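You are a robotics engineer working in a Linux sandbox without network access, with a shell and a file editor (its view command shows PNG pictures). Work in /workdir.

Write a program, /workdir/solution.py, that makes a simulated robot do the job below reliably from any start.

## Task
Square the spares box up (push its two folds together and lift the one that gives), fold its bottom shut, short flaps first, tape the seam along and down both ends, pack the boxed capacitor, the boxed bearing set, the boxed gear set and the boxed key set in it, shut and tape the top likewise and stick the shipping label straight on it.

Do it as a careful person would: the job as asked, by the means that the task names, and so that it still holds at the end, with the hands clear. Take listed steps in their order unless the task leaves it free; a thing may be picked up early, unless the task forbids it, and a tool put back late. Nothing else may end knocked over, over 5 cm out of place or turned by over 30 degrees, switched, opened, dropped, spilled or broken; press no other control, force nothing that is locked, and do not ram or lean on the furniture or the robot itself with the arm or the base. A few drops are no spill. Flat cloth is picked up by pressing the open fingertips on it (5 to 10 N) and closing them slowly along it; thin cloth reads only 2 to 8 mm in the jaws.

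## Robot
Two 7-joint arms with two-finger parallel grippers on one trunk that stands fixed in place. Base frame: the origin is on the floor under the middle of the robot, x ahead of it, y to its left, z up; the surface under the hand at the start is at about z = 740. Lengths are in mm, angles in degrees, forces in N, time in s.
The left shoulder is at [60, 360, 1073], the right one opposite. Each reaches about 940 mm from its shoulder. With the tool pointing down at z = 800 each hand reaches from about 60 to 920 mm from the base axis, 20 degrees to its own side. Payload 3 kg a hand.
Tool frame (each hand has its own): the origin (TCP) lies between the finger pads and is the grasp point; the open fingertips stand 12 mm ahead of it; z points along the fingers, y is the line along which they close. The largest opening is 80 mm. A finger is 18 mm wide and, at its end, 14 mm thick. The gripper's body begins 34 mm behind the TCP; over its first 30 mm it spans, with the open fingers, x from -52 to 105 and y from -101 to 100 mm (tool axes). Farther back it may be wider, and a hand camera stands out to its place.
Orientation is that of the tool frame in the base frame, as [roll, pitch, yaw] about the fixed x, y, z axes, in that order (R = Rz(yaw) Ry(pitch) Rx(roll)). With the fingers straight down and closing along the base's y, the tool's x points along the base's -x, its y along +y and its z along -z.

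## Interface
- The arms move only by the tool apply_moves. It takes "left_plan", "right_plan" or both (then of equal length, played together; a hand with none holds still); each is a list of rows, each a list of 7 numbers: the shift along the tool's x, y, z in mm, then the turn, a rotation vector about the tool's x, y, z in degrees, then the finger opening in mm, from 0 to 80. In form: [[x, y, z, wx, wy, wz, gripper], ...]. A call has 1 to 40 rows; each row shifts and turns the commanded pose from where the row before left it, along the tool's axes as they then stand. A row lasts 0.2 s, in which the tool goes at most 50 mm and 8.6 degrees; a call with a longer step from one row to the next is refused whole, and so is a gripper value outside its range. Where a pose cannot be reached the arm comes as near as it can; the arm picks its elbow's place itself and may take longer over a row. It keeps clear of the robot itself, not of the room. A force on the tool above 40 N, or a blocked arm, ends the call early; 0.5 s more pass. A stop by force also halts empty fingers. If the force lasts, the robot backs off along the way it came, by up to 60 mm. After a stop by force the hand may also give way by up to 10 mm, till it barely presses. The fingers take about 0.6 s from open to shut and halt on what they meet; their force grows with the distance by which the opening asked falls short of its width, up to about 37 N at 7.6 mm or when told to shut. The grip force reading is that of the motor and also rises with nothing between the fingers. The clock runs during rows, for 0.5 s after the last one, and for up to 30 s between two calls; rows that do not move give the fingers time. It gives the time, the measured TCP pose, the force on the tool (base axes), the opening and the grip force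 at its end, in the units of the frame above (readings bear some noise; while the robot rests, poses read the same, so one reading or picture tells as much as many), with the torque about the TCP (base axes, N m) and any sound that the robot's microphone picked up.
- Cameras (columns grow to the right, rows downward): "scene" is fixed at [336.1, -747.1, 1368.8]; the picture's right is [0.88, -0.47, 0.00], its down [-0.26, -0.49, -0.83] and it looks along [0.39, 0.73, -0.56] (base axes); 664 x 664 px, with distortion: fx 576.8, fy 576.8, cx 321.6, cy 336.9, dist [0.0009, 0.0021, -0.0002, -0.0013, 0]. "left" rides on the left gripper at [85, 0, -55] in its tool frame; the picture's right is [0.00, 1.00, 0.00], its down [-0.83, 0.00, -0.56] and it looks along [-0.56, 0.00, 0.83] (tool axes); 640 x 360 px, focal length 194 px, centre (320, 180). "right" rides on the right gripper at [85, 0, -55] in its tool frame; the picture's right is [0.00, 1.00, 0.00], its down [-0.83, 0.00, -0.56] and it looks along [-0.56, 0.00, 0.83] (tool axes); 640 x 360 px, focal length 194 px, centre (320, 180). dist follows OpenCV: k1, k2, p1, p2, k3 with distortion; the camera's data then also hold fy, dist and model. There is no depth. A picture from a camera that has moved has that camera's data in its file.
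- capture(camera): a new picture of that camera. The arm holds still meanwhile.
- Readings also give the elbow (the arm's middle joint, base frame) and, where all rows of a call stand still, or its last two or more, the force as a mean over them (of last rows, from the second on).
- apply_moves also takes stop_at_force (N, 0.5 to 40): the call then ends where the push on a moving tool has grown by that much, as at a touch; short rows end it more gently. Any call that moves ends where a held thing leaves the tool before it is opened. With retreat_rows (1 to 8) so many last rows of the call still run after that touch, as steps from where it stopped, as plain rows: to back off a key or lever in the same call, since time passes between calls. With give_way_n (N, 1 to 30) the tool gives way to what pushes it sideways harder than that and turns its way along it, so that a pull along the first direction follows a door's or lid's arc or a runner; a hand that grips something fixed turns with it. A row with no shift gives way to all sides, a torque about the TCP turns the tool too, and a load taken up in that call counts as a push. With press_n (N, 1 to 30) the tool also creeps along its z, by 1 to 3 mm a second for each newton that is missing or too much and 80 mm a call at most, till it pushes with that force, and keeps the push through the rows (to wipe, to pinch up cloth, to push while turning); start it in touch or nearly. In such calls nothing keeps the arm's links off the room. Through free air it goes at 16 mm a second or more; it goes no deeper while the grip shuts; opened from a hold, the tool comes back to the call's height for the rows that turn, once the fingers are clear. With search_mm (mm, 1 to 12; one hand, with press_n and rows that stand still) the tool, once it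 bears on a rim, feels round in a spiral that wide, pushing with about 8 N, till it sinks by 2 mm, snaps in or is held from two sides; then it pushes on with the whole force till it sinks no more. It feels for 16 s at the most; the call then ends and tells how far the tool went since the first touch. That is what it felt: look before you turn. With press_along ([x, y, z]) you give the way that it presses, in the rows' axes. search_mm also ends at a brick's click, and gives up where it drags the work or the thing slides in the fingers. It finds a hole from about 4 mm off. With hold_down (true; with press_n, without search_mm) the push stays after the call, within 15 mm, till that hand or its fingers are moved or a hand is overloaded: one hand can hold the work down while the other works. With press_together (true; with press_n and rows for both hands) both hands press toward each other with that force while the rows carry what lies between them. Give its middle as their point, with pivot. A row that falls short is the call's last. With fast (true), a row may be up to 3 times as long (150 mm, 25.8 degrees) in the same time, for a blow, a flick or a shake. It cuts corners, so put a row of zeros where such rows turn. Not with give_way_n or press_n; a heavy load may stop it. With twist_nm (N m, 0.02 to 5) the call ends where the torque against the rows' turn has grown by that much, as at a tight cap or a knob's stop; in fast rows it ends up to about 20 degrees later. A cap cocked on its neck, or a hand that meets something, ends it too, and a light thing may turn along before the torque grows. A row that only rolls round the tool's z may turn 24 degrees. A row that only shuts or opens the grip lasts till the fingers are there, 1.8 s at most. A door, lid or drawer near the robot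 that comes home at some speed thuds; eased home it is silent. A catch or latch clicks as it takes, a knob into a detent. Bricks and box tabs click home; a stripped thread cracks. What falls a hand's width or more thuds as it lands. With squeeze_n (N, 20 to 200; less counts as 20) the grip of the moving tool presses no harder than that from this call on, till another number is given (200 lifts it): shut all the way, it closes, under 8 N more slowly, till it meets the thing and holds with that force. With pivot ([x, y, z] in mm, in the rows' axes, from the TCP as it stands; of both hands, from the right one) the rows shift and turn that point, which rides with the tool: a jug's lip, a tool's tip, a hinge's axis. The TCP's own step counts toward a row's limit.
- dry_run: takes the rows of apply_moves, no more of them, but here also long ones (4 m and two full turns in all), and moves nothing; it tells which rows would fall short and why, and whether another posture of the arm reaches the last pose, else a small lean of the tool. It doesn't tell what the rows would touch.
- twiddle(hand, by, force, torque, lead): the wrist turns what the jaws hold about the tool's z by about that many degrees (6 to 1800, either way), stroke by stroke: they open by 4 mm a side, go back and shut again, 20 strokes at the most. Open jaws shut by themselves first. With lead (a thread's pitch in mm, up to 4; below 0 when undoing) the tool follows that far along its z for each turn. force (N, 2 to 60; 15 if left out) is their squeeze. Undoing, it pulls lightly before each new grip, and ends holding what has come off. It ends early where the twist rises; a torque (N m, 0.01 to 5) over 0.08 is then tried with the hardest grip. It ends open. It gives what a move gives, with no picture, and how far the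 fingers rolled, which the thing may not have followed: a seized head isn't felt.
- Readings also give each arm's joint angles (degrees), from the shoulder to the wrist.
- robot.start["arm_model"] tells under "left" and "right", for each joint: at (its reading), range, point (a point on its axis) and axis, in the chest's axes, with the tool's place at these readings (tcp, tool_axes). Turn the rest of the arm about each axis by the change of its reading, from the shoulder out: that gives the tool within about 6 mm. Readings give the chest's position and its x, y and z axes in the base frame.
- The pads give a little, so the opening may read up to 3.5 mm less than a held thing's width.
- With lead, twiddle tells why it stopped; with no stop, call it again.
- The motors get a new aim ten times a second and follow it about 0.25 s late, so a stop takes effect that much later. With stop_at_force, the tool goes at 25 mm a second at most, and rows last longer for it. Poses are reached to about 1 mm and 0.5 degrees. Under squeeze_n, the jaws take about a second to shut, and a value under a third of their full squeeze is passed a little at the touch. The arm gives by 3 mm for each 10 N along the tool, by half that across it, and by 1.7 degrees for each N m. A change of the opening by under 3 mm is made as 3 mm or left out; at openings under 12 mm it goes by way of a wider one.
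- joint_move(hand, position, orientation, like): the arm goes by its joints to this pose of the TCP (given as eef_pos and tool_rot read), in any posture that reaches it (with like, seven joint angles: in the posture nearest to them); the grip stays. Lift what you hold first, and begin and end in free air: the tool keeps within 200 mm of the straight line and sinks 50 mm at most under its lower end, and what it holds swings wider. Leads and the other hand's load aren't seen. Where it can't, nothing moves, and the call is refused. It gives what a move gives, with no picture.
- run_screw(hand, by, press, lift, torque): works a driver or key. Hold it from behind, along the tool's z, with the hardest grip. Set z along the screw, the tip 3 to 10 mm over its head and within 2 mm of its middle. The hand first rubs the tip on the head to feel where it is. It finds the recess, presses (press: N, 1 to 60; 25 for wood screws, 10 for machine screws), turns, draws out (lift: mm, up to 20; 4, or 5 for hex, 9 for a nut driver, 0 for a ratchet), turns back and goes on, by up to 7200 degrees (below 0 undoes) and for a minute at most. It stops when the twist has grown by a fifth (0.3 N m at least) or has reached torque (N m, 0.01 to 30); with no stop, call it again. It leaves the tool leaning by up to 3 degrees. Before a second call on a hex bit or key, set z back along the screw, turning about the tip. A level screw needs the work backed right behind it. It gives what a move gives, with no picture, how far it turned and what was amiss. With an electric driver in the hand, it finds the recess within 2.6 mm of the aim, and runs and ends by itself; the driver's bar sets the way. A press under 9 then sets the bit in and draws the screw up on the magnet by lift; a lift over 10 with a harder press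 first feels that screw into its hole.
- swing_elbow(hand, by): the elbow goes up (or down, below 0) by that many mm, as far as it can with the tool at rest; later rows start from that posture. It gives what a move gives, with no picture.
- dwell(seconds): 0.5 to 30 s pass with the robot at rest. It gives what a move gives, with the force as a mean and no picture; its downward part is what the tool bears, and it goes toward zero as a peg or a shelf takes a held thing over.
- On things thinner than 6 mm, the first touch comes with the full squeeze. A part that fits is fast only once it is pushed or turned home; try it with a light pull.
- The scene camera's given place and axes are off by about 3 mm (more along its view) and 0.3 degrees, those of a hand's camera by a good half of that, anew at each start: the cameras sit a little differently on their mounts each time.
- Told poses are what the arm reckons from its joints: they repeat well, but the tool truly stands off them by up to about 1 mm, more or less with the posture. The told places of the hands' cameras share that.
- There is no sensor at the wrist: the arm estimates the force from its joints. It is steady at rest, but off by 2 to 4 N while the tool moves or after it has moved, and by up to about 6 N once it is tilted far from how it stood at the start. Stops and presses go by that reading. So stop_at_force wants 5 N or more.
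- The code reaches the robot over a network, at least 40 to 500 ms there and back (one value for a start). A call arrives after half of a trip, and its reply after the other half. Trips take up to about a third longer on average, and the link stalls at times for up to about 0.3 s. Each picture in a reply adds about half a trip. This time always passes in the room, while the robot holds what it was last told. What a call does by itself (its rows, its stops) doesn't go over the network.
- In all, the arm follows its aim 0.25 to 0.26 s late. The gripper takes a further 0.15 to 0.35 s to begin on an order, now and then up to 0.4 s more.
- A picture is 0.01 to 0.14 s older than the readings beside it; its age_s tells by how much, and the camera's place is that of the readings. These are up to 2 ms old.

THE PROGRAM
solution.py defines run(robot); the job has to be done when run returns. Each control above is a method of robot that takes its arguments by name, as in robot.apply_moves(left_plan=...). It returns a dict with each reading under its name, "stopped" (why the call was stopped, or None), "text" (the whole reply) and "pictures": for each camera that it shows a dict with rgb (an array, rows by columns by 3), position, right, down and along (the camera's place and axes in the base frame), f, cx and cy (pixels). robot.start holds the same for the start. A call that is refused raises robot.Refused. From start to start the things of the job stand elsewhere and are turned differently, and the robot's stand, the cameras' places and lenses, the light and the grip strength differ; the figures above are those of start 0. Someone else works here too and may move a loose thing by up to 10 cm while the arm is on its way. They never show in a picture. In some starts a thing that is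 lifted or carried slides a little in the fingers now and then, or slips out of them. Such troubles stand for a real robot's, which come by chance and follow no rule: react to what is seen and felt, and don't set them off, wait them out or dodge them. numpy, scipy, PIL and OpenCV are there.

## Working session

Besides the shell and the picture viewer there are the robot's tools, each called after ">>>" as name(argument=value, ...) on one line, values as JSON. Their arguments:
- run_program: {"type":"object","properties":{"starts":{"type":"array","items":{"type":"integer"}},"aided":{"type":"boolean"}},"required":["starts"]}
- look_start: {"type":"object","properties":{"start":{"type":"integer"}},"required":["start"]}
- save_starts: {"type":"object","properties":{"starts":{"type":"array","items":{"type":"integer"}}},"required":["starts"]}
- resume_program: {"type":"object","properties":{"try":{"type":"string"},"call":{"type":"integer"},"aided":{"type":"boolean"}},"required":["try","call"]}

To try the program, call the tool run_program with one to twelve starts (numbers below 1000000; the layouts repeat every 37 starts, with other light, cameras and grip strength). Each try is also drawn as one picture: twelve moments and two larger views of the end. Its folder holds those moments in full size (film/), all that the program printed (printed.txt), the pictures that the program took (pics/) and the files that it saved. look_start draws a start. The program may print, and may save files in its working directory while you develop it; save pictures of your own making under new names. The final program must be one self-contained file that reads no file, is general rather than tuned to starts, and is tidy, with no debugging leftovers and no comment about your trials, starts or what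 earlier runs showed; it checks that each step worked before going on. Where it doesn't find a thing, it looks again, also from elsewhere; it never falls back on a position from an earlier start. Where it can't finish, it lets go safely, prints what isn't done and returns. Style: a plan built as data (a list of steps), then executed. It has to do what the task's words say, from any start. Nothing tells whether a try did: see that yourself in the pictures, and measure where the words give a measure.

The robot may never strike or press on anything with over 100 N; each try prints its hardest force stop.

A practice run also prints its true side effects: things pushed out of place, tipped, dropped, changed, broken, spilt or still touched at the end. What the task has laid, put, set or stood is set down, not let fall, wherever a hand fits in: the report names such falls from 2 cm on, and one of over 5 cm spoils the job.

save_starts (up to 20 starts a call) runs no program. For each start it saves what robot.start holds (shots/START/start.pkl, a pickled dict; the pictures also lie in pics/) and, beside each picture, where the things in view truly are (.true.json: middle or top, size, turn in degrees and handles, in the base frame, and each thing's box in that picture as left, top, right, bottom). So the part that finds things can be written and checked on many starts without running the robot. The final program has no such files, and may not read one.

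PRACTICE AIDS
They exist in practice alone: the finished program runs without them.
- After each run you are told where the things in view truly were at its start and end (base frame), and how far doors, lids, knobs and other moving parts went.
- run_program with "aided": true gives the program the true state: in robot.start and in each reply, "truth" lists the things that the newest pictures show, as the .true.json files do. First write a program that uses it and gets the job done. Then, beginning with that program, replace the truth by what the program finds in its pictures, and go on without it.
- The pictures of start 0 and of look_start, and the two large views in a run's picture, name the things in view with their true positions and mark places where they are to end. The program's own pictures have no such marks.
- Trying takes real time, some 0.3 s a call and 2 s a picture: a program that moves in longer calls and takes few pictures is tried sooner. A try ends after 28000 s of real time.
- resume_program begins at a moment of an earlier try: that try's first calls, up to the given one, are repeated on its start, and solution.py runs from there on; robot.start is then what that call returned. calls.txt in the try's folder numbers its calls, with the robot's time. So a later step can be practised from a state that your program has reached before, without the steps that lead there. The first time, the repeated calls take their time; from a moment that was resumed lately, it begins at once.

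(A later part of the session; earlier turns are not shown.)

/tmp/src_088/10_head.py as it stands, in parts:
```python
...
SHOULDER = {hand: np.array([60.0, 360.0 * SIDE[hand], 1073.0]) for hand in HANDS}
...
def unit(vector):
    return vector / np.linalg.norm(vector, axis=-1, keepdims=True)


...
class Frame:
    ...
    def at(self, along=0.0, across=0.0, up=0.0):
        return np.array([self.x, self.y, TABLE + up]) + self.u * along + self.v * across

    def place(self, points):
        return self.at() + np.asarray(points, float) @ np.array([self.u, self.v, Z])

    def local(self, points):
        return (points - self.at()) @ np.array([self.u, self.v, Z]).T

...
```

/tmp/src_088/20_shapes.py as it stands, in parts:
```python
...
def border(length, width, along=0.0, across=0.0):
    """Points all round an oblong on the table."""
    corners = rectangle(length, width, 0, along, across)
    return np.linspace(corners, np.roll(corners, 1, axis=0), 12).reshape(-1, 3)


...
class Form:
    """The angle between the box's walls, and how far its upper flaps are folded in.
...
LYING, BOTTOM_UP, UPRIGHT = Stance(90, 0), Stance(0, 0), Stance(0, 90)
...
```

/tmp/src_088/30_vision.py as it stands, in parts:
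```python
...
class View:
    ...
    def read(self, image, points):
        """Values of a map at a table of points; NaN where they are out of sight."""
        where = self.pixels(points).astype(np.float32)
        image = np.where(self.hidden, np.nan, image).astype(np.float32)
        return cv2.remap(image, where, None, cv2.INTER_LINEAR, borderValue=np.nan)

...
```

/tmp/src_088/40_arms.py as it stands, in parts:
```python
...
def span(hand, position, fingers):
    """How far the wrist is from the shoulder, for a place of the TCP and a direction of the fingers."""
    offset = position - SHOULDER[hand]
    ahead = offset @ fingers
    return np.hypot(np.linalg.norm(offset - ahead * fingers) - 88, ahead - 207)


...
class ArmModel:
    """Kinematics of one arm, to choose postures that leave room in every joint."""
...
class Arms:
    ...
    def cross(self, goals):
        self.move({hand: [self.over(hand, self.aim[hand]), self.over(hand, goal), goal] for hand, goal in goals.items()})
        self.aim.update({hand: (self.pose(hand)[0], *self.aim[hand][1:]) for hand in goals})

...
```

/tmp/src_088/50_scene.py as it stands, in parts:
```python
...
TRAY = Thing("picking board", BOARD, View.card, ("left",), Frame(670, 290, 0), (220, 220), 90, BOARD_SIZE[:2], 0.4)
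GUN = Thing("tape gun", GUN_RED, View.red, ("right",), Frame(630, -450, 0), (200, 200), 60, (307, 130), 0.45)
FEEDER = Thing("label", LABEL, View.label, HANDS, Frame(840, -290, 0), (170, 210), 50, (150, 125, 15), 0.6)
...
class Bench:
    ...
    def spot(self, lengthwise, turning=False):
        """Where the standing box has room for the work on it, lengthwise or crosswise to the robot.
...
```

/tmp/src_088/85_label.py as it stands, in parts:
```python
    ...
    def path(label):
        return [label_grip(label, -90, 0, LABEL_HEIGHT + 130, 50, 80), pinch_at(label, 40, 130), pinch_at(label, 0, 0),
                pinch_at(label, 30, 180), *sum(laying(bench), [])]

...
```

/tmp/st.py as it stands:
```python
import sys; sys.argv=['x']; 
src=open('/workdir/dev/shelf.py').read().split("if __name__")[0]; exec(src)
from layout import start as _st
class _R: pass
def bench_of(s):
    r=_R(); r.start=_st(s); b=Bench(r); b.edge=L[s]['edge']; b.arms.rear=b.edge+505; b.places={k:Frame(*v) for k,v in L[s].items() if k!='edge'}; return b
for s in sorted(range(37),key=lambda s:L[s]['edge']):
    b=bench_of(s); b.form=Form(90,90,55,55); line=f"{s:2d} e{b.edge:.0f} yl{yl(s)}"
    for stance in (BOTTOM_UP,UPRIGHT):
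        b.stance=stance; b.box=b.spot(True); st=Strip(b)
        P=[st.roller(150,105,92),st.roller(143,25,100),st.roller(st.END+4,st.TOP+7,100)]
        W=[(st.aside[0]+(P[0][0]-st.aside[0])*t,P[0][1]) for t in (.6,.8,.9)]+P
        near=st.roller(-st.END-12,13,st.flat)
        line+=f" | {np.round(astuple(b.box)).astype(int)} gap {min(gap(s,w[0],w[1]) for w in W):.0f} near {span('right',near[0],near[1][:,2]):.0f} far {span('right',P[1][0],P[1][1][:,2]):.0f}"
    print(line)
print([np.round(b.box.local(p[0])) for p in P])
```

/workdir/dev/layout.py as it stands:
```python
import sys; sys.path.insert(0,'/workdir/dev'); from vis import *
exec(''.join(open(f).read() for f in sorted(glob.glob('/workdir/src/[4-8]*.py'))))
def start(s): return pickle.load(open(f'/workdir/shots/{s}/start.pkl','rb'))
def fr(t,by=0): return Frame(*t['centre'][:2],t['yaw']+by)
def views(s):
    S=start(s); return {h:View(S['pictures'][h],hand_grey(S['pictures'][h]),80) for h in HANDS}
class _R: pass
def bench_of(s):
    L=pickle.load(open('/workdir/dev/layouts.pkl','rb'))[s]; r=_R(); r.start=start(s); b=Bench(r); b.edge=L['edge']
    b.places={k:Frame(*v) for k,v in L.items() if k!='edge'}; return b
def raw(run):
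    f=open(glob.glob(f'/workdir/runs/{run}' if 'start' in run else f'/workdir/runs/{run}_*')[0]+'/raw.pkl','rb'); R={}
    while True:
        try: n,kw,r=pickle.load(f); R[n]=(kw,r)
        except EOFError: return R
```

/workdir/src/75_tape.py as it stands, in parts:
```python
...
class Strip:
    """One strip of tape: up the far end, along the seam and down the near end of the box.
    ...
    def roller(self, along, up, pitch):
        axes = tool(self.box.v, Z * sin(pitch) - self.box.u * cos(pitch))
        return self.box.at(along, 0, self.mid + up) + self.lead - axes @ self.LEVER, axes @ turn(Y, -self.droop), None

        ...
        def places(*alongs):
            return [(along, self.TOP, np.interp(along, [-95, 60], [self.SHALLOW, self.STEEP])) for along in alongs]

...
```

```bash
cd /workdir && awk '/^== 23/,/^== 24/' runs/093_start176/log.txt | sed -E 's/\| l \[[^|]*\|/|/' | cut -c1-260; grep -n -B3 -A3 "limit at 40" runs/093_start41/log.txt | cut -c1-260; cat src/10_head.py
```

```text
== 23 peel the label off
408 t937.4 apply_moves cross:777<travel:799<park:813 | r [ 471.2 -440.4 1101.8] F[-0.4 -0.5  0.8] w79.9
409 t940.4 joint_move swing:766<travel:798<peer:818 | r [ 812.2 -342.4  994.9] F[-0.7 -1.6  1.5] w79.9
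410 t942.1 apply_moves cross:777<travel:799<peer:818 | r [ 811.9 -271.7  944.7] F[-0.8 -0.4  1.2] w79.9
411 t942.1 capture look:692<peer:819<see:962 right
      fit [ 901.  -241.5   22.2] q0.92
      fit refined [ 900.2 -242.    21.5] [] q0.80
412 t944.0 apply_moves take_label:1938<outcome:2065<attempt:2076 | r [ 829.5 -270.3  869.8] F[ 0.1 -1.   1.9] w36.2
413 t947.2 apply_moves take_label:1939<outcome:2065<attempt:2076 | r [ 855.4 -260.3  817.4] F[-0.3 -0.9  1.4] w36.2
414 t948.8 apply_moves take_label:1943<outcome:2065<attempt:2076 | r [ 855.8 -260.4  818.4] F[ 0.4 -0.9  1.5] w22.1
415 t950.2 apply_moves take_label:1943<outcome:2065<attempt:2076 | r [ 855.7 -260.5  824.1] F[-4.3 -3.3  2.2] w13.9
416 t951.7 apply_moves take_label:1943<outcome:2065<attempt:2076 | r [ 860.1 -258.4  831. ] F[-1.8 -1.1  0.7] w5.8
417 t952.8 apply_moves take_label:1943<outcome:2065<attempt:2076 | r [ 861.6 -258.2  836.6] F[0.2 0.3 3.2] w0.4 STOP stopped in row 3 (right hand): the force on the tool passed its limit at 40 N (the readings are from after the stop); the commanded pose is now
      >> stopped in row 3 (right hand): the force on the tool passed its limit at 40 N (the readings are from after the stop); the commanded pose is now the measured one
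418 t954.5 apply_moves grip:744<get_clear:2042<outcome:2070 | r [ 861.4 -258.3  835.4] F[ 0.4 -1.1  1.3] w44.3
419 t955.5 apply_moves get_clear:2046<outcome:2070<attempt:2076 | r [ 842.  -265.5  857. ] F[ 1.  -0.5  1.6] w44.3
420 t957.0 apply_moves rise:761<get_clear:2047<outcome:2070 | r [ 841.8 -265.4  993.3] F[ 0.9 -2.   1. ] w44.3
421 t957.0 capture look:692<is_label_taken:1950<outcome:2065 right
      fit [ 898.2 -242.    21.5] q0.98
422 t958.5 apply_moves cross:777<travel:799<park:813 | r [ 842.  -265.6  993.6] F[ 0.7 -1.2  1.9] w44.3
423 t960.0 apply_moves cross:777<travel:799<peer:818 | r [ 816.1 -275.4  944.3] F[ 0.1 -0.8  2.2] w79.9
424 t960.0 capture look:692<peer:819<see:962 right
      fit [ 898.2 -242.    21.5] q0.94
      fit refined [ 897.7 -242.8   21.2] [] q0.81
425 t962.7 apply_moves take_label:1938<outcome:2065<attempt:2076 | r [ 827.4 -269.5  870.5] F[ 0.8 -2.6  1.9] w36.0
426 t966.7 apply_moves take_label:1939<outcome:2065<attempt:2076 | r [ 853.2 -259.5  816.5] F[ 0.  -2.   1.2] w36.0
427 t967.7 apply_moves take_label:1943<outcome:2065<attempt:2076 | r [ 853.1 -259.6  818.6] F[ 0.4 -1.8  1.2] w22.0
428 t969.3 apply_moves take_label:1943<outcome:2065<attempt:2076 | r [ 855.1 -259.   823.9] F[ 0.3 -1.7  0.5] w13.0
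429 t970.7 apply_moves take_label:1943<outcome:2065<attempt:2076 | r [ 857.9 -257.9  831.3] F[ 0.4 -1.5  1.7] w6.1
430 t972.0 apply_moves take_label:1943<outcome:2065<attempt:2076 | r [ 859.  -257.2  836.4] F[ 2.5 -0.1  3.2] w0.4
431 t973.0 apply_moves take_label:1943<outcome:2065<attempt:2076 | r [ 859.1 -257.5  837. ] F[ 1.1 -1.5  1.3] w0.4
432 t975.9 apply_moves take_label:1945<outcome:2065<attempt:2076 | r [ 859.  -257.7  889.1] F[ 0.6 -2.   1.8] w0.4
433 t978.5 apply_moves take_label:1946<outcome:2065<attempt:2076 | r [ 825.7 -270.9  994.4] F[ 1.3 -1.1 -0.2] w0.4
434 t978.5 capture look:692<is_label_taken:1950<outcome:2065 right
      fit [ 989.7 -154.8   22.9] q0.32
== 24 stick the label on
36-24 t36.9 apply_moves open_box:1207<outcome:2065<attempt:2076 | l [560.8 130.5 770.7] F[-0.6 -0.1  0.6] w0.0 | r [ 561.  -279.6  771.3] F[-1.7 -0.6  1.1] w0.0
37-25 t38.6 apply_moves open_box:1208<outcome:2065<attempt:2076 | l [560.7 130.8 752.9] F[-1.3  0.2  3. ] w0.0 | r [ 560.9 -280.5  752.6] F[1.  2.6 1. ] w0.0
38-26 t40.8 apply_moves follow:1199<open_box:1210<outcome:2065 | l [561.5 118.8 753. ] F[-0.1 15.9  2.2] w0.0 | r [ 561.2 -268.6  752.5] F[ -2.  -14.7   0.6] w0.0
39:27 t44.8 apply_moves follow:1199<open_box:1211<outcome:2065 | l [562.3 112.6 807.7] F[ 0.6  0.3 -0.3] w10.1 | r [ 561.1 -269.6  752.4] F[-1.7 -0.4 -1.1] w0.0 STOP stopped in row 17 (left hand): the force on the tool passed its limit at 40 N (the readings ar
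40:      >> stopped in row 17 (left hand): the force on the tool passed its limit at 40 N (the readings are from after the stop); the commanded pose is now the measured one
41-28 t46.5 apply_moves follow:1202<open_box:1211<outcome:2065 | l [560.2 105.1 804.8] F[ 0.8  0.7 -1.3] w0.0 | r [ 560.4 -261.6  754.9] F[-1.7  0.5 -0.4] w0.0
42-29 t48.1 apply_moves follow:1203<open_box:1211<outcome:2065 | l [560.5 103.1 811.7] F[-0.3  1.7 -0.7] w0.0 | r [ 560.4 -261.6  754.9] F[-1.7  0.5 -0.4] w0.0
43-30 t55.0 apply_moves follow:1199<open_box:1212<outcome:2065 | l [560.7  67.5 899.1] F[-1.1 -2.4  0.5] w0.0 | r [ 560.8 -131.6  903.8] F[-2.   0.4  0.1] w0.0
"""Set up a folding box, pack four boxed parts in it, tape it shut and label it.

The job is the list PLAN at the end of this file. Every step looks before it acts, checks its
result and is tried again if the check fails. Lengths are in mm, angles in degrees.
"""
from contextlib import suppress
from dataclasses import astuple, dataclass, replace
from functools import partial
from itertools import product

import cv2
import numpy as np
from scipy.ndimage import map_coordinates
from scipy.optimize import least_squares
from scipy.spatial.transform import Rotation

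X, Y, Z = np.eye(3)
HANDS = ("left", "right")
SIDE = {"left": 1, "right": -1}
TABLE = 740.0
TIP = 12.0                      # the fingertips stand this far ahead of the TCP
CLEAR = 320.0                   # at this height above the table a hand passes over everything
NEAR, FAR = 230.0, 690.0        # a wrist works with ease between these distances from its shoulder
SHOULDER = {hand: np.array([60.0, 360.0 * SIDE[hand], 1073.0]) for hand in HANDS}
PARK = {"left": np.array([470.0, 340.0, 1100.0]), "right": np.array([470.0, -440.0, 1100.0])}
LOOKOUTS = ((470, -50), (600, -130), (600, 100), (400, 0))
SHELF = np.array([(505, -900, 335), (800, -250, 520)])      # room kept for the low shelf, from the table's front edge

# The hand as balls: their middles in the tool frame, and their radii.
HAND = np.array([(0, -42, 0, 12), (0, 42, 0, 12), (0, -82, -54, 22), (0, 82, -54, 22), (0, -82, -88, 22), (0, 82, -88, 22),
                 (88, 0, -62, 19), (-37, 0, -60, 18), (0, 0, -140, 46), (0, 0, -200, 50)])
FOREARM = 55.0
CAMERA_ELEVATION = 33.0         # seen from the TCP, the hand's camera stands this far above the tool's x

# The box: half sizes to the inner faces, and heights above the middle of its walls.
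HALF_LONG, HALF_WIDE, CARD = 110.0, 75.0, 3.5
LONG_HINGE, SHORT_HINGE, FLAP = 50.5, 47.0, 77.0
LID = 52.5                      # outer face of shut flaps
REACH_OF_FLAPS = LONG_HINGE + FLAP

# The tape gun, lying on its side: along it from its middle, and to its left.
GUN_GRIP, GUN_ROLLER, GUN_HUB = (-30.0, -18.0), (142.0, -52.0), (36.0, 9.0)
GUN_MID, ROLLER = 30.0, 12.5
HANDLE_WIDTH, HANDLE_HEIGHT = 22.0, 34.0

LABEL_LONG, LABEL_WIDE, LABEL_HEIGHT = 114.0, 76.0, 75.0
LABEL_ACROSS = -32.0            # the label goes on the front flap, as the leaflet shows
BOARD_SIZE = (200.0, 220.0, 12.0)
PACKING_YAW = -30.0

# Colours as log(red / green) and log(blue / green), with the grey of the hand at zero.
COLOUR = {
    "grey": (0.0, 0.0), "table": (-0.13, -0.02), "card": (0.17, -0.27), "tape": (0.42, -0.78),
    "red": (0.9, -0.1), "blue": (-0.42, 0.45), "green": (-0.54, -0.42), "orange": (0.62, -0.74),
    "slate": (-0.08, 0.14),
}


@dataclass(frozen=True)
class Part:
    """A boxed part, and the quarter of the box's floor that it goes to."""
    name: str
    colour: str
    size: tuple
    along: int
    across: int


PARTS = (
    Part("capacitor", "blue", (62, 42, 30), 1, 1),
    Part("bearing set", "green", (52, 40, 28), 1, -1),
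    Part("gear set", "orange", (66, 48, 34), -1, 1),
    Part("key set", "red", (58, 36, 26), -1, -1),
)


class Trouble(Exception):
    """A step did not go as it should."""


class Refusal(Trouble):
    """The robot would not make a move."""


class Loss(Trouble):
    """The jaws have lost touch with what was between them."""


# ---------------------------------------------------------------------------- geometry

def sin(degrees):
    return np.sin(np.radians(degrees))


def cos(degrees):
    return np.cos(np.radians(degrees))


def unit(vector):
    return vector / np.linalg.norm(vector, axis=-1, keepdims=True)


def wrap(degrees, period=360.0):
    return (degrees + period / 2) % period - period / 2


def ramp(value, low, high):
    return np.clip((value - low) / (high - low), 0.0, 1.0)


def best(findings):
    """Of some tuples that end in a quality, the one with the highest."""
    return max(findings, key=lambda finding: finding[-1])


def turn(axis, degrees):
    return Rotation.from_rotvec(unit(axis) * degrees, degrees=True).as_matrix()


def steps(start, end, size):
    """Even values from start to end, at most size apart."""
    return np.linspace(start, end, int(abs(end - start) / size) + 2)


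def tool(fingers, camera):
    """Tool axes with the fingers along one direction and the camera toward the other."""
    z = unit(fingers)
    x = unit(camera - z * (camera @ z))
    return np.column_stack([x, np.cross(z, x), z])


def leaning(toward, degrees):
    """Direction of the fingers of an upright hand whose wrist leans toward one side."""
    return -Z * cos(degrees) - toward * sin(degrees)


def tips_at(point, fingers, camera, opening=None):
    """The waypoint that puts the fingertips at a point."""
    axes = tool(fingers, camera)
    return point - TIP * axes[:, 2], axes, opening


def shifted(waypoint, by=0.0, opening=None):
    return waypoint[0] + by, waypoint[1], opening


def backed(waypoint, by, opening=None):
    """A waypoint, drawn back along the fingers."""
    return shifted(waypoint, -by * waypoint[1][:, 2], opening)


def raised(waypoint, height):
    """A waypoint, lifted to a height above the table if it is lower."""
    return shifted(waypoint, Z * max(0.0, TABLE + height - waypoint[0][2]), waypoint[2])


def parked(hand):
    return PARK[hand], tool(-Z, SIDE[hand] * Y), None


@dataclass(frozen=True)
class Frame:
    """A place on the table with a heading; u points along it and v to its left."""
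    x: float
    y: float
    yaw: float

    @property
    def u(self):
        return np.array([cos(self.yaw), sin(self.yaw), 0.0])

    @property
    def v(self):
        return np.cross(Z, self.u)

    def at(self, along=0.0, across=0.0, up=0.0):
        return np.array([self.x, self.y, TABLE + up]) + self.u * along + self.v * across

    def place(self, points):
        return self.at() + np.asarray(points, float) @ np.array([self.u, self.v, Z])

    def local(self, points):
        return (points - self.at()) @ np.array([self.u, self.v, Z]).T

    def moved(self, along=0.0, across=0.0, by=0.0):
        x, y, _ = self.at(along, across)
        return Frame(x, y, self.yaw + by)

    def facing(self, yaw, period=180.0):
        """The same place, with the equivalent heading that is nearest to yaw."""
        return replace(self, yaw=yaw + wrap(self.yaw - yaw, period))

    def toward(self, other, share):
        a, b = np.array(astuple(self)), np.array(astuple(other.facing(self.yaw, 360)))
        return Frame(*(a + (b - a) * share))

    def holds(self, points, length, width):
        """Whether points lie over an oblong about this place."""
        return bool(np.all(np.abs(self.local(points)[..., :2]) < (length / 2, width / 2)))

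    def distance(self, other):
        return np.hypot(self.x - other.x, self.y - other.y)
```

```bash
cd /workdir && cat > /tmp/j.py <<'EOF'
import pickle,sys,re,numpy as np
np.set_printoptions(precision=0,suppress=True,linewidth=200)
def load(d):
    f=open(f'/workdir/runs/{d}/raw.pkl','rb'); L={}
    try:
        while 1: n,kw,r=pickle.load(f); L[n]=(kw,r)
    except Exception: pass
    return L
def lines(d): return {int(l.split()[0]):l for l in open(f'/workdir/runs/{d}/log.txt') if l[0].isdigit()}
if __name__=='__main__':
    d=sys.argv[1]; L=load(d); T=lines(d)
    for n in range(int(sys.argv[2]),int(sys.argv[3])+1):
        if n in L and 'capture' not in T[n]:
            r=L[n][1]; print(n,T[n].split()[3][:44].ljust(44),np.array(r['right_eef_pos']),np.array(r['right_joint angles']),np.array(r['right_elbow']))
EOF
python3 /tmp/j.py 093_start13 92 141; python3 -c "
import pickle; s=pickle.load(open('/workdir/runs/093_start13/state_8.pkl','rb'))['start']; print(s['arm_model']['right']['range'])"; grep -n "out of reach" runs/093_start13/log.txt | cut -c1-220
```

```text
92 cross:777<travel:799<shut_flaps:1683         [ 469. -440. 1100.] [ 19. -27. -27. 139. -13.  66. -90.] [  -3. -421. 1388.]
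93 shut_flaps:1684<tape_seam:1744<outcome:2065  [ 469. -440. 1100.] [ 19. -27. -27. 139. -13.  66. -90.] [  -3. -421. 1388.]
94 shut_flaps:1685<tape_seam:1744<outcome:2065  [ 468. -440. 1100.] [ 19. -27. -27. 139. -13.  66. -90.] [  -3. -421. 1388.]
95 shut_flaps:1686<tape_seam:1744<outcome:2065  [ 468. -440. 1100.] [ 19. -27. -27. 139. -13.  66. -90.] [  -3. -421. 1388.]
96 cross:777<travel:799<peer:818                [ 527. -507.  898.] [  5.   7. -22. 139.   5.  34. -21.] [ 178. -381. 1377.]
98 take_gun:1482<tape_seam:1745<outcome:2065    [ 499. -508.  823.] [  2.  16. -18. 144.  13.  22. -28.] [ 221. -381. 1357.]
99 take:905<take_gun:1483<tape_seam:1745        [ 507. -508.  768.] [ -1.  26. -13. 140.  21.  16. -34.] [ 269. -384. 1323.]
100 grip:744<take:907<take_gun:1483              [ 508. -508.  768.] [ -2.  26. -13. 140.  21.  16. -34.] [ 269. -384. 1323.]
102 bring_gun:1692<tape_seam:1748<outcome:2065   [ 507. -509.  918.] [  6.   2. -24. 142.   1.  36. -19.] [ 148. -385. 1387.]
103 bring_gun:1693<tape_seam:1748<outcome:2065   [ 777. -108. 1142.] [ 16.  27. -10.  94. 107.  72.  60.] [ 273. -316. 1316.]
105 roll:1642<bring_gun:1697<tape_seam:1748      [ 793. -114. 1054.] [ 17.  35. -12.  87.  90.  66.  74.] [ 302. -304. 1285.]
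106 roll:1642<hover:1649<far_end:1700            [ 786. -112. 1039.] [ 17.  35. -11.  89.  91.  66.  72.] [ 302. -303. 1285.]
107 roll:1642<lay:1663<far_end:1701              [ 776. -108. 1039.] [ 19.  34. -13.  91.  92.  66.  71.] [ 295. -299. 1291.]
108 roll:1642<lay:1663<far_end:1701              [ 773. -108. 1039.] [ 19.  33. -13.  92.  93.  66.  70.] [ 293. -299. 1294.]
109 roll:1642<lay:1663<far_end:1701              [ 771. -107. 1039.] [ 19.  33. -13.  93.  93.  66.  69.] [ 291. -299. 1296.]
110 roll:1642<lay:1663<far_end:1701              [ 770. -107. 1050.] [ 19.  32. -13.  93.  92.  66.  70.] [ 287. -300. 1300.]
111 roll:1642<lay:1663<far_end:1701              [ 769. -107. 1051.] [ 20.  31. -13.  93.  92.  66.  70.] [ 286. -300. 1301.]
112 roll:1642<lay:1663<far_end:1701              [ 768. -107. 1063.] [ 20.  30. -13.  93.  91.  65.  71.] [ 281. -301. 1306.]
113 roll:1642<lay:1663<far_end:1701              [ 769. -106. 1076.] [ 20.  30. -13.  93.  91.  66.  73.] [ 279. -302. 1308.]
114 roll:1642<lay:1663<far_end:1701              [ 768. -106. 1076.] [ 20.  30. -13.  93.  91.  65.  72.] [ 279. -302. 1309.]
115 roll:1642<lay:1663<far_end:1701              [ 767. -106. 1076.] [ 20.  29. -13.  93.  91.  65.  72.] [ 278. -302. 1310.]
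116 roll:1642<hover:1649<far_end:1702            [ 753. -101. 1103.] [ 20.  25. -13.  96.  89.  65.  75.] [ 260. -305. 1325.]
117 roll:1642<lay:1663<seam:1711                 [ 752. -101. 1096.] [ 20.  26. -13.  96.  90.  65.  74.] [ 262. -305. 1324.]
118 roll:1642<lay:1663<seam:1711                 [ 753. -101. 1094.] [ 20.  26. -13.  96.  90.  65.  74.] [ 263. -305. 1322.]
119 roll:1642<lay:1663<seam:1711                 [ 753. -102. 1093.] [ 20.  26. -13.  96.  90.  65.  74.] [ 264. -305. 1322.]
120 roll:1642<lay:1663<seam:1711                 [ 731.  -95. 1093.] [ 21.  22. -12. 101.  90.  63.  73.] [ 248. -306. 1335.]
121 roll:1642<lay:1663<seam:1711                 [ 731.  -95. 1093.] [ 21.  22. -12. 101.  90.  63.  73.] [ 248. -306. 1335.]
122 roll:1642<lay:1663<seam:1711                 [ 707.  -87. 1092.] [ 22.  19. -11. 106.  91.  62.  71.] [ 231. -309. 1346.]
123 seam:1712<tape_seam:1748<outcome:2065        [ 707.  -86. 1092.] [ 22.  19. -11. 106.  91.  62.  71.] [ 231. -309. 1346.]
124 seam:1713<tape_seam:1748<outcome:2065        [ 706.  -86. 1092.] [ 22.  19. -11. 106.  91.  62.  71.] [ 231. -308. 1346.]
125 roll:1642<lay:1663<seam:1715                 [ 682.  -79. 1098.] [ 24.  14. -10. 112.  93.  57.  64.] [ 207. -312. 1361.]
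126 roll:1642<lay:1663<seam:1715                 [ 641.  -66. 1104.] [ 26.   7.  -8. 120.  97.  51.  53.] [ 172. -319. 1377.]
127 roll:1642<lay:1663<seam:1715                 [ 600.  -54. 1105.] [ 28.   1.  -6. 127. 103.  45.  41.] [ 140. -327. 1388.]
128 roll:1642<lay:1663<seam:1715                 [ 560.  -41. 1103.] [ 30.  -5.  -4. 133. 111.  40.  29.] [ 112. -336. 1395.]
129 roll:1642<lay:1663<seam:1715                 [ 520.  -28. 1098.] [ 32.  -9.  -0. 139. 121.  36.  15.] [  88. -344. 1398.]
130 roll:1642<lay:1663<seam:1715                 [ 520.  -28. 1097.] [ 32.  -9.  -0. 139. 121.  36.  15.] [  88. -344. 1398.]
131 roll:1642<lay:1663<seam:1715                 [ 480.  -16. 1088.] [ 33. -12.   3. 144. 133.  35.  -2.] [  68. -350. 1399.]
132 roll:1642<lay:1663<seam:1715                 [ 442.   -3. 1077.] [ 36. -15.   4. 148. 144.  34. -18.] [  54. -357. 1400.]
133 roll:1642<lay:1663<seam:1715                 [ 442.   -3. 1077.] [ 36. -15.   4. 148. 145.  34. -18.] [  54. -357. 1400.]
134 roll:1642<lay:1663<seam:1715                 [ 406.    8. 1062.] [ 35. -17.  10. 152. 157.  36. -34.] [  40. -357. 1399.]
135 roll:1642<lay:1663<seam:1715                 [ 405.    8. 1061.] [ 35. -17.  10. 152. 157.  37. -34.] [  40. -357. 1399.]
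136 roll:1642<lay:1663<seam:1715                 [ 380.   16. 1054.] [ 36. -18.  13. 155. 164.  38. -41.] [  31. -358. 1398.]
137 roll:1642<near_end:1718<tape_seam:1748       [ 350.   26. 1060.] [ -0. -36.  58. 158. 164.  41. -14.] [ -91. -289. 1354.]
138 roll:1642<hover:1649<near_end:1720           [ 346.   27. 1055.] [-13. -62.  77. 160. 164.  48.  12.] [-184. -220. 1239.]
139 withdraw:1733<tape_seam:1750<outcome:2065    [ 346.   26. 1126.] [ -9. -63.  66. 158. 150.  43.  20.] [-191. -246. 1248.]
140 withdraw:1734<tape_seam:1750<outcome:2065    [ 347.   26. 1126.] [ -9. -63.  66. 157. 150.  44.  20.] [-191. -246. 1248.]
141 withdraw:1735<tape_seam:1750<outcome:2065    [ 564. -355. 1061.] [-89.  17.  68. 134.  76.  80. -49.] [ 139. -483. 1365.]
[[-164.0, 164.0], [-99.0, 99.0], [-164.0, 164.0], [6.0, 174.0], [-164.0, 164.0], [-33.0, 179.0], [-209.0, 119.0]]
208:      >> right hand out of reach, approached as far as the arm can: row 2 (row 2: joint 5 at its end (1 is at the shoulder); short by 5.0 mm and 2.0 degrees)
315:      >> right hand out of reach, approached as far as the arm can: row 4 (row 4: joint 5 at its end (1 is at the shoulder); short by 5.0 mm and 1.0 degrees)
427:      >> right hand out of reach, approached as far as the arm can: row 3 (row 3: joint 5 at its end (1 is at the shoulder); short by 5.0 mm and 2.0 degrees)
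535:      >> right hand out of reach, approached as far as the arm can: row 3 (row 3: joint 5 at its end (1 is at the shoulder); short by 6.0 mm and 2.0 degrees)
645:      >> right hand out of reach, approached as far as the arm can: row 2 (row 2: joint 5 at its end (1 is at the shoulder); short by 5.0 mm and 1.0 degrees)
```

```bash
cd /workdir && cat > /tmp/j2.py <<'EOF'
import sys,glob; sys.path.insert(0,'/tmp')
from j import *
import pickle
rows=[]
for p in sorted(glob.glob('/workdir/runs/0[89][0-9]_start*')):
    d=p.split('/')[-1]
    try: L=load(d); T=lines(d)
    except Exception: continue
    hov=[n for n in T if 'hover' in T[n] and 'near_end' in T[n] and n in L]
    cut=[n for n in T if '<cut:' in T[n] and n in L]
    for n in hov:
        last=n
        while last+1 in T and 'near_end' in T[last+1]: last+=1
        J=np.array([L[k][1]['right_joint angles'] for k in range(n-2,last+1) if k in L]); r=L[last][1]
        rows.append((d,n,np.array(r['right_eef_pos']),J[-1],np.abs(J[:,4]).max()))
for r in rows: print(r[0],r[1],r[2],r[3],round(r[4]))
EOF
python3 /tmp/j2.py | awk '{print}' | sort -k1,1 | cut -c1-130
```

```text
080_start101 198 [410. -48. 982.] [-13.  -2.  38. 160. 130.  76. -41.] 134
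080_start101 448 [357. -72. 906.] [  3.  15.  12. 156. 100.  85. -49.] 102
080_start108 131 [ 416.  -90. 1006.] [ -2.  -8.  18. 162. 119.  79. -29.] 122
080_start108 396 [359. -43. 934.] [ 25.   7.  -1. 161. 120.  84. -42.] 122
080_start110 144 [414. -77. 999.] [ -6.  -5.  23. 159. 116.  80. -30.] 119
080_start110 417 [338.   8. 924.] [  3.  12.  29. 157. 124.  78. -46.] 130
080_start41 145 [332.   1. 959.] [ 17.  -1.  20. 164. 139.  77. -56.] 143
080_start46 139 [ 400. -127.  996.] [-14.  -1.  19. 157.  93.  89. -28.] 95
080_start46 426 [364. -79. 924.] [ 10.  11.   4. 157. 101.  87. -40.] 102
080_start58 150 [ 393. -174.  999.] [-14.  -4.  11. 159.  87.  92. -28.] 87
080_start58 423 [ 382. -120.  925.] [  7.  13.  -1. 154.  91.  90. -39.] 91
080_start60 164 [ 394.  -27. 1001.] [ 11.  -6.  19. 161. 133.  74. -33.] 137
080_start60 440 [375. -35. 927.] [-39.  19.  63. 159. 126.  69. -53.] 143
080_start63 125 [ 283.   61. 1002.] [ 25.  -7.  23. 160. 136.  72. -33.] 140
080_start63 386 [289.  10. 921.] [  6.  11.  28. 160. 120.  80. -47.] 126
080_start74 147 [397. -25. 997.] [  5.  -5.  24. 160. 132.  75. -34.] 136
080_start74 392 [355. -38. 922.] [ 12.  12.   9. 155. 107.  84. -41.] 110
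080_start93 136 [ 366.  -20. 1008.] [ -4.  -6.  30. 158. 115.  81. -27.] 118
080_start93 382 [350.  56. 927.] [ 25.  15.  12. 150. 125.  78. -41.] 128
082_start105 129 [ 425. -114. 1006.] [-10.  -6.  20. 160. 109.  82. -27.] 111
082_start75 170 [ 373.  -28. 1005.] [-35. -10.  60. 159. 118.  86. -26.] 124
082_start75 465 [367.  76. 931.] [ -7.  22.  46. 145. 126.  66. -46.] 132
082_start76 139 [ 388. -170.  992.] [-11.  -3.   7. 159.  87.  92. -32.] 88
082_start76 386 [357. -64. 914.] [ 14.  12.   4. 159. 109.  86. -46.] 112
082_start77 143 [ 360.  -19. 1002.] [  4. -11.  30. 165. 136.  75. -35.] 140
082_start77 515 [339. -34. 917.] [  5.  12.  18. 157. 107.  82. -47.] 110
082_start78 150 [368. -22. 996.] [ 10.  -3.  16. 158. 115.  79. -30.] 117
082_start78 419 [356.  42. 930.] [ 32.  14.   3. 150. 121.  80. -38.] 123
082_start79 153 [ 280.   58. 1005.] [ 26. -11.  28. 164. 152.  69. -36.] 156
082_start79 423 [347. 137. 926.] [ 48.  18.   2. 142. 144.  74. -41.] 146
082_start83 160 [ 317. -225.  961.] [-18.   2.   4. 160.  63.  98. -52.] 68
082_start83 407 [317. -10. 882.] [ 30.  17.   4. 161. 134.  88. -68.] 137
082_start87 162 [ 295. -269.  973.] [-18.  -1.  -6. 161.  53. 102. -48.] 58
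082_start87 415 [315. -17. 904.] [  9.  12.  24. 165. 135.  83. -63.] 142
082_start88 146 [ 389. -189.  996.] [-17.  -3.  10. 159.  83.  94. -29.] 85
082_start88 396 [404. -69. 922.] [ -1.  13.  16. 154. 110.  82. -41.] 114
082_start91 143 [427. -55. 996.] [ -3.  -1.  23. 156. 118.  78. -30.] 121
083_start55 138 [ 393. -230. 1045.] [ -7. -30.  -2. 168.  84.  75.   0.] 84
083_start55 220 [ 395. -236. 1042.] [  1. -28. -11. 167.  80.  73.  -1.] 80
084_start111 152 [376.   2. 996.] [ 10.  -6.  27. 160. 141.  71. -35.] 144
084_start111 388 [360.  -4. 930.] [ 21.  11.   7. 154. 116.  81. -40.] 119
084_start113 171 [352.  10. 971.] [110. -15. -67. 162. 159.  57. -69.] 164
084_start113 448 [362. -73. 900.] [ -1.  16.  16. 157. 107.  84. -57.] 110
084_start116 147 [269.  64. 986.] [ 24.  -7.  33. 164. 156.  71. -46.] 160
084_start116 398 [326. 135. 911.] [ 21.  23.  28. 143. 142.  70. -56.] 146
084_start120 140 [ 403. -120. 1003.] [ -6.  -4.  12. 158.  96.  87. -26.] 98
084_start120 379 [360.  32. 932.] [  8.  11.  31. 156. 143.  75. -48.] 150
084_start124 145 [ 362.   14. 1000.] [ 36.  -6.   3. 161. 142.  70. -37.] 145
084_start124 453 [352. -23. 927.] [  6.   9.  22. 161. 127.  81. -46.] 133
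084_start125 137 [ 403. -178.  999.] [-18.  -2.  13. 157.  86.  92. -28.] 87
084_start125 385 [ 385. -135.  926.] [-40.  15.  42. 155.  87.  80. -39.] 92
084_start128 144 [424. -65. 997.] [-15.  -2.  34. 157. 117.  79. -30.] 121
084_start128 386 [424.  38. 930.] [ -0.  19.  32. 145. 128.  70. -44.] 134
084_start129 157 [419. -67. 985.] [ -8.  -3.  29. 160. 126.  77. -40.] 130
084_start129 416 [391. -87. 914.] [ 15.  12.  -1. 158. 114.  86. -49.] 115
084_start132 136 [ 395. -167. 1006.] [-16.  -5.  13. 159.  88.  92. -26.] 89
084_start142 144 [ 419. -115. 1000.] [ -7.  -5.  16. 160. 108.  83. -29.] 110
084_start142 390 [434. -39. 924.] [ 11.  15.  10. 150. 120.  80. -41.] 123
084_start144 137 [ 417. -100.  999.] [  9.  -5.   4. 160. 111.  80. -30.] 112
084_start144 395 [ 387. -153.  926.] [-10.  10.  10. 157.  91.  87. -40.] 93
084_start145 135 [ 376.  -43. 1005.] [  5.  -8.  20. 162. 119.  79. -30.] 121
084_start145 384 [362. -57. 934.] [ 20.   7.  -0. 160. 112.  85. -41.] 114
085_start132 438 [384. -99. 924.] [  7.  12.   3. 155.  98.  88. -40.] 99
091_start173 150 [346.   3. 962.] [ 36.  -1.   2. 163. 143.  76. -59.] 146
091_start173 399 [323.  21. 881.] [ 18.  14.  26. 160. 156.  74. -73.] 161
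091_start176 307 [354. -16. 964.] [ 86. -12. -45. 165. 160.  57. -71.] 164
091_start176 574 [344. -21. 879.] [ 12.  13.  22. 161. 139.  74. -70.] 143
091_start177 150 [362.   7. 994.] [  8.  -7.  31. 162. 144.  73. -38.] 148
091_start177 398 [361.  29. 921.] [ 22.  15.  10. 151. 121.  80. -43.] 125
092_start176 149 [356. -15. 955.] [ 62.  -6. -19. 165. 161.  62. -66.] 163
093_start13 138 [ 346.   27. 1055.] [-13. -62.  77. 160. 164.  48.  12.] 164
093_start13 211 [ 344.   30. 1055.] [-15. -74.  82. 160. 164.  49.  23.] 164
093_start13 289 [ 345.   28. 1054.] [ -3. -37.  60. 160. 164.  48. -17.] 164
093_start13 362 [ 344.   29. 1056.] [-14. -72.  82. 160. 164.  48.  22.] 164
093_start13 438 [ 348.   27. 1055.] [-14. -62.  78. 160. 163.  49.  13.] 164
093_start145 131 [ 377.  -48. 1007.] [  4.  -8.  19. 161. 116.  80. -28.] 118
093_start145 405 [361. -40. 931.] [ 23.   8.   0. 160. 119.  83. -42.] 121
093_start152 135 [350.   8. 979.] [  2.  -3.  35. 162. 137.  75. -49.] 142
093_start152 535 [327.  58. 906.] [ 16.  18.  22. 150. 126.  77. -58.] 130
093_start173 143 [352.   7. 969.] [ 35.  -2.   3. 162. 144.  74. -57.] 146
093_start173 384 [324.  24. 897.] [ 10.  11.  36. 161. 158.  71. -72.] 163
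093_start176 136 [354. -31. 965.] [  6. -13.  37. 168. 156.  65. -55.] 159
093_start176 379 [337.  -7. 896.] [ 20.   8.  18. 162. 145.  73. -67.] 149
093_start41 168 [340.  -6. 970.] [ -3.  -3.  38. 164. 134.  78. -53.] 140
093_start41 415 [322.  58. 896.] [ 32.  18.   9. 152. 133.  81. -64.] 136
093_start56 141 [335.   7. 965.] [  6. -10.  43. 165. 158.  64. -56.] 161
093_start56 383 [318.  44. 892.] [ 38.  12.   9. 158. 151.  73. -67.] 155
093_start83 135 [299.  -8. 970.] [ 14. -11.  30. 171. 148.  76. -55.] 152
093_start83 375 [311. -27. 896.] [ 19.  13.  11. 163. 126.  85. -67.] 130
```

```bash
cd /workdir && cat > /tmp/j3.py <<'EOF'
import sys,glob; sys.path.insert(0,'/tmp')
from j import *
from scipy.spatial.transform import Rotation
rows=[]
for p in sorted(glob.glob('/workdir/runs/0[6789][0-9]_start*')):
    d=p.split('/')[-1]
    try: L=load(d); T=lines(d)
    except Exception: continue
    hov=[n for n in T if 'hover' in T[n] and 'near_end' in T[n] and n in L]
    for n in hov[:2]:
        last=n
        while last+1 in T and 'near_end' in T[last+1]: last+=1
        ks=[k for k in range(n-2,last+1) if k in L]
        J=np.array([L[k][1]['right_joint angles'] for k in ks]); r=L[n-1][1]
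        P=np.array(r['right_eef_pos']); z=Rotation.from_euler('xyz',r['right_tool_rot'],degrees=True).as_matrix()[:,2]
        W=P-207*z-np.array([60,-360,1073]); a=np.degrees(np.arctan2(z[1],z[0])-np.arctan2(W[1],W[0]))
        o=P-np.array([60,-360,1073]); ah=o@z; lat=np.linalg.norm((o-ah*z)[:2])
        rows.append((J[:,4].max(),d,round(a),round(ah-207),round(lat),round(W[2]),round(np.degrees(np.arctan2(z[1],z[0]))-90),J[:,3].max(),J[0,[0,1,2]]))
rows.sort(key=lambda r:-r[0])
print('j5 run alpha ahead lateral dz yaw j4')
for r in rows[:60]: print(*r)
EOF
python3 /tmp/j3.py
```

```text
j5 run alpha ahead lateral dz yaw j4
164.1 091_start176 25 231 115 34 -28 165.8 [-17. -41.  60.]
163.9 093_start13 7 268 39 25 -33 160.0 [ 36. -18.  13.]
163.7 093_start13 6 268 37 38 -33 160.0 [ 25. -20.  24.]
163.5 084_start113 22 252 102 9 -26 162.4 [ 17. -20.  27.]
163.4 092_start176 25 236 116 21 -28 166.2 [ 12. -22.  29.]
162.6 093_start173 27 258 130 -38 -20 163.8 [10. -9. 34.]
162.0 067_start13 28 212 117 26 -34 170.3 [ 24. -24.   8.]
161.2 093_start56 30 232 143 28 -21 166.7 [ 10. -23.  33.]
161.1 091_start173 28 254 133 -53 -19 164.2 [18. -6. 26.]
160.4 084_start116 24 251 112 -18 -11 165.1 [ 25. -20.  29.]
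159.1 079_start56 31 230 145 22 -20 166.5 [ 23. -20.  20.]
158.7 093_start176 33 210 144 33 -25 170.0 [ 11. -25.  27.]
156.8 066_start7 20 413 146 -84 -15 132.3 [15. 22. 39.]
156.1 082_start79 26 244 120 -11 -11 164.9 [ 27. -20.  26.]
154.8 093_start56 34 258 170 -44 -14 161.5 [34. -4. 10.]
152.4 093_start83 39 195 158 -1 -15 173.0 [ 16. -26.  22.]
150.6 066_start13 26 213 113 36 -34 163.1 [ 42. -25.  -9.]
150.0 084_start120 32 253 156 -83 -16 160.9 [ 8. -1. 32.]
148.9 093_start176 41 218 185 -37 -15 166.5 [21. -8. 16.]
148.2 091_start177 36 231 165 -18 -17 164.5 [  8. -18.  30.]
147.5 066_start13 29 210 123 28 -33 164.9 [ 24. -24.   8.]
146.6 075_start66 37 226 170 -17 -16 165.0 [ 15. -17.  23.]
146.5 093_start173 40 227 190 -6 -16 164.7 [ 34. -15.   0.]
146.0 084_start116 33 312 200 -95 -6 147.0 [18. 12. 32.]
145.8 091_start173 40 222 189 -15 -16 165.6 [ 36. -15.  -2.]
145.5 082_start79 34 317 217 -89 -6 145.2 [45. 11.  4.]
144.6 084_start124 36 236 170 -15 -16 162.3 [ 36. -14.   2.]
144.0 084_start111 38 232 179 -16 -17 162.6 [ 10. -15.  26.]
143.3 080_start41 45 204 202 -18 -12 167.2 [ 18. -16.  17.]
143.2 075_start37 39 228 184 -19 -16 163.0 [ 10. -15.  26.]
143.0 080_start60 46 190 194 -86 -15 168.1 [-38.  -9.  68.]
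143.0 091_start176 45 207 202 -52 -14 166.2 [12. -6. 22.]
142.7 067_start13 46 182 182 -55 -18 171.3 [ 35. -11.  -7.]
142.4 067_start3 40 217 184 -9 -17 164.6 [  6. -19.  28.]
142.1 066_start3 38 230 182 -7 -17 162.3 [ 24. -16.  11.]
141.9 093_start152 45 211 215 -7 -11 165.0 [  4. -17.  31.]
141.8 082_start87 43 184 173 -89 -13 169.9 [ 9. -6. 24.]
141.3 069_start22 46 182 198 24 -27 170.0 [ 10. -22.  14.]
140.5 066_start0 41 223 194 -8 -17 162.7 [  9. -16.  24.]
140.4 093_start41 48 191 215 -9 -10 168.5 [ -1. -20.  34.]
140.2 080_start63 42 216 194 -12 -1 163.7 [ 26. -16.  23.]
139.9 067_start0 42 219 196 -9 -17 163.1 [  8. -16.  24.]
139.7 082_start77 45 197 198 -5 -14 167.4 [  6. -20.  27.]
138.6 067_start24 39 292 239 -86 -1 146.4 [ 7. 13. 41.]
138.3 067_start25 43 215 201 -10 -17 163.2 [ 29. -15.   2.]
137.1 080_start60 45 205 205 -15 -16 164.3 [ 11. -16.  19.]
136.9 082_start83 49 183 208 -95 -10 165.7 [26. -1.  4.]
136.6 066_start8 43 255 239 -83 -4 152.5 [10.  7. 32.]
136.3 093_start41 48 227 251 -79 -3 156.5 [28.  4. 10.]
136.2 080_start74 46 205 214 -19 -15 163.6 [  5. -15.  24.]
134.3 080_start101 51 195 240 -19 -17 163.6 [-11. -14.  34.]
133.7 084_start128 45 254 258 -85 -11 150.2 [-2. 10. 34.]
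133.3 065_start13 44 176 176 24 -26 168.1 [ 21. -25.   5.]
133.0 084_start124 50 176 208 -89 -10 166.9 [ 6. -3. 23.]
132.4 082_start75 46 248 260 -81 -4 150.9 [-10.  11.  50.]
132.3 067_start11 51 191 232 -7 -13 163.7 [ -5. -17.  33.]
132.3 067_start23 47 205 220 -8 -16 161.8 [ 38. -14. -10.]
131.7 069_start0 51 179 220 -13 -14 166.3 [  4. -18.  23.]
131.7 075_start67 49 228 257 -93 -4 153.9 [24.  7. 13.]
131.0 075_start32 50 192 228 -16 -16 163.1 [ 16. -14.  10.]
```

```bash
cd /workdir && cat > /tmp/j4.py <<'EOF'
import sys,glob; sys.path.insert(0,'/tmp')
from j import *
from scipy.spatial.transform import Rotation
from collections import defaultdict
D=defaultdict(list)
for p in sorted(glob.glob('/workdir/runs/0[789][0-9]_start*')):
    d=p.split('/')[-1]
    try: L=load(d); T=lines(d)
    except Exception: continue
    for n in [n for n in T if 'hover' in T[n] and 'far_end' in T[n] and n in L and 'bring_gun' in T[n-1]]:
        r=L[n][1]; z=Rotation.from_euler('xyz',r['right_tool_rot'],degrees=True).as_matrix()[:,2]
        D[round(r['right_gripper_force'])].append(round(-np.degrees(np.arcsin(z[2]))))
for k in sorted(D): print(k,D[k])
EOF
python3 /tmp/j4.py; cat /tmp/st5.py; python3 -c "
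import pickle; L=pickle.load(open('/workdir/dev/layouts.pkl','rb')); print(type(L), len(L)); print(L[0] if isinstance(L,list) else list(L.items())[0])"
```

```text
20 [20, 21, 21, 21, 21, 21, 21, 18, 20, 14, 20, 18, 21, 20]
21 [0, 20]
22 [19, 1, 1, 1, 1, 1, 19, 19, 3, 1]
23 [0]
24 [19, 14, 20, 20, 1, 0, 19, 20, 13, 0, 1, 1]
25 [20]
26 [0, 0, 1, 1, 0, 0, 1, 1]
27 [0, 0, 0, 1, 1, 0, 0]
28 [1, 0, 1, 0, 0, 0]
29 [1, 1, 1, 1]
30 [0, 1, 0, 0, 0, 0]
31 [1, 1]
32 [0, 0, 0, 0]
33 [0, 1, 0, 0]
34 [1, 0, 0, 1]
35 [1, 0, 0]
38 [1, 0, 1, 1, 0, 0, 0]
39 [0]
40 [0, 0, 1, 1]
41 [1, 1, 1, 1]
42 [0, 0, 1, 0]
44 [0, 0, 0, 1, 0, 0, 0]
45 [1, 1, 1]
46 [1]
exec(open('/tmp/st.py').read().split('for s in sorted')[0])
def spans(b,box,d):
    b.box=box; st=Strip(b); st.droop=d
    N=[st.roller(-st.END-12,u,st.flat) for u in (st.TOP,45,13)]+[st.roller(-st.END-12,st.TOP+8,st.SHALLOW)]
    return min(span('right',n[0],n[1][:,2]) for n in N)
R=[]
for s in range(37):
    for w in (0,.5,1):
        b=bench_of(s); b.form=Form(90,90,55,55); b.stance=BOTTOM_UP; b.weakness=w
        A=b.spot(True,True); ne=(-262-24*w,0,b.mid+190-50*w)
        R.append((round(span('right',A.place(ne),A.v)),s,w,round(spans(b,A,8)),round(spans(b,A,19)),np.round(astuple(A)).astype(int).tolist()))
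for r in sorted(R)[:32]: print(r)
<class 'dict'> 37
(0, {'edge': 385.0, 'picking board': (668.5, 273.5, -17.343590440167794), 'tape gun': (600.0, -570.0, 19.411685519548094), 'label': (811.0, -333.0, 10.0)})
```

```bash
cd /workdir && cat /tmp/st.py | head -30; cat > /tmp/st6.py <<'EOF'
exec(open('/tmp/st.py').read().split('for s in sorted')[0])
import sys,pickle,glob
from multiprocessing import Pool
start=pickle.load(open('/workdir/runs/093_start13/state_8.pkl','rb'))['start']
M=ArmModel(start,'right')
def geo(b,box,d):
    b.box=box; st=Strip(b); st.droop=d
    N=[st.roller(-st.END-12,u,st.flat) for u in (st.TOP,45,13)]+[st.roller(-st.END-12,st.TOP+8,st.SHALLOW)]
    F=[st.roller(150,105,92),st.roller(143,25,100),st.roller(st.END+10,9,100)]
    lat=min(np.linalg.norm(np.cross(n[0]-SHOULDER['right'],n[1][:,2])) for n in N)
    o=N[-1][0]-SHOULDER['right']; z=N[-1][1][:,2]; side=np.cross(o,z)[2]
    return min(span('right',n[0],n[1][:,2]) for n in N),side,max(span('right',n[0],n[1][:,2]) for n in F)
def job(a):
    s,w,up=a
    b=bench_of(s); b.form=Form(90,65,0,0); b.stance=UPRIGHT if up else BOTTOM_UP; b.weakness=w
    A=b.spot(True); b.form=Form(90,90,55,55)
    g0,g1=geo(b,A,0),geo(b,A,20 if w>=.4 else 0)
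    things=np.vstack([b.places[t.name].place(border(*t.footprint)) for t in (TRAY,GUN,FEEDER)])
    room=lambda ob:(np.abs(A.local(things)[:,:2])-np.array(ob)/2).max(axis=1).min()
    left=max(span('left',A.place(p),unit(A.place(f)-A.at())) for p,f in(((20,57,b.mid+60),(0,-2,-3)),((0,48,b.mid+150),-Z)))
    return (s,w,up,np.round(astuple(A)).astype(int).tolist(),round(min(g0[0],g1[0])),round(g1[1]),round(max(g0[2],g1[2])),round(left),round(room((290,170))),round(room((150,400))))
if __name__=='__main__':
    R=Pool(8).map(job,[(s,w,up) for s in range(37) for w in (0,.5,1) for up in (0,1)])
    pickle.dump(R,open(sys.argv[1],'wb'))
    print('layout weak up station nearspan side farspan leftspan room turnroom')
    for key,rev in((4,0),(5,0),(6,1),(7,1),(8,0)):
        print('--',key)
        for r in sorted(R,key=lambda r:r[key],reverse=bool(rev))[:10]: print(r)
EOF
cd dev && nproc && time python3 /tmp/st6.py /tmp/old.pkl
```

```text
import sys; sys.argv=['x']; 
src=open('/workdir/dev/shelf.py').read().split("if __name__")[0]; exec(src)
from layout import start as _st
class _R: pass
def bench_of(s):
    r=_R(); r.start=_st(s); b=Bench(r); b.edge=L[s]['edge']; b.arms.rear=b.edge+505; b.places={k:Frame(*v) for k,v in L[s].items() if k!='edge'}; return b
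for s in sorted(range(37),key=lambda s:L[s]['edge']):
    b=bench_of(s); b.form=Form(90,90,55,55); line=f"{s:2d} e{b.edge:.0f} yl{yl(s)}"
    for stance in (BOTTOM_UP,UPRIGHT):
        b.stance=stance; b.box=b.spot(True); st=Strip(b)
        P=[st.roller(150,105,92),st.roller(143,25,100),st.roller(st.END+4,st.TOP+7,100)]
        W=[(st.aside[0]+(P[0][0]-st.aside[0])*t,P[0][1]) for t in (.6,.8,.9)]+P
        near=st.roller(-st.END-12,13,st.flat)
        line+=f" | {np.round(astuple(b.box)).astype(int)} gap {min(gap(s,w[0],w[1]) for w in W):.0f} near {span('right',near[0],near[1][:,2]):.0f} far {span('right',P[1][0],P[1][1][:,2]):.0f}"
    print(line)
print([np.round(b.box.local(p[0])) for p in P])
2Traceback (most recent call last):
  File "/tmp/st6.py", line 24, in <module>
    pickle.dump(R,open(sys.argv[1],'wb'))
                       ~~~~~~~~^^^
IndexError: list index out of range

real	1m57.297s
user	3m51.618s
sys	0m0.221s
```

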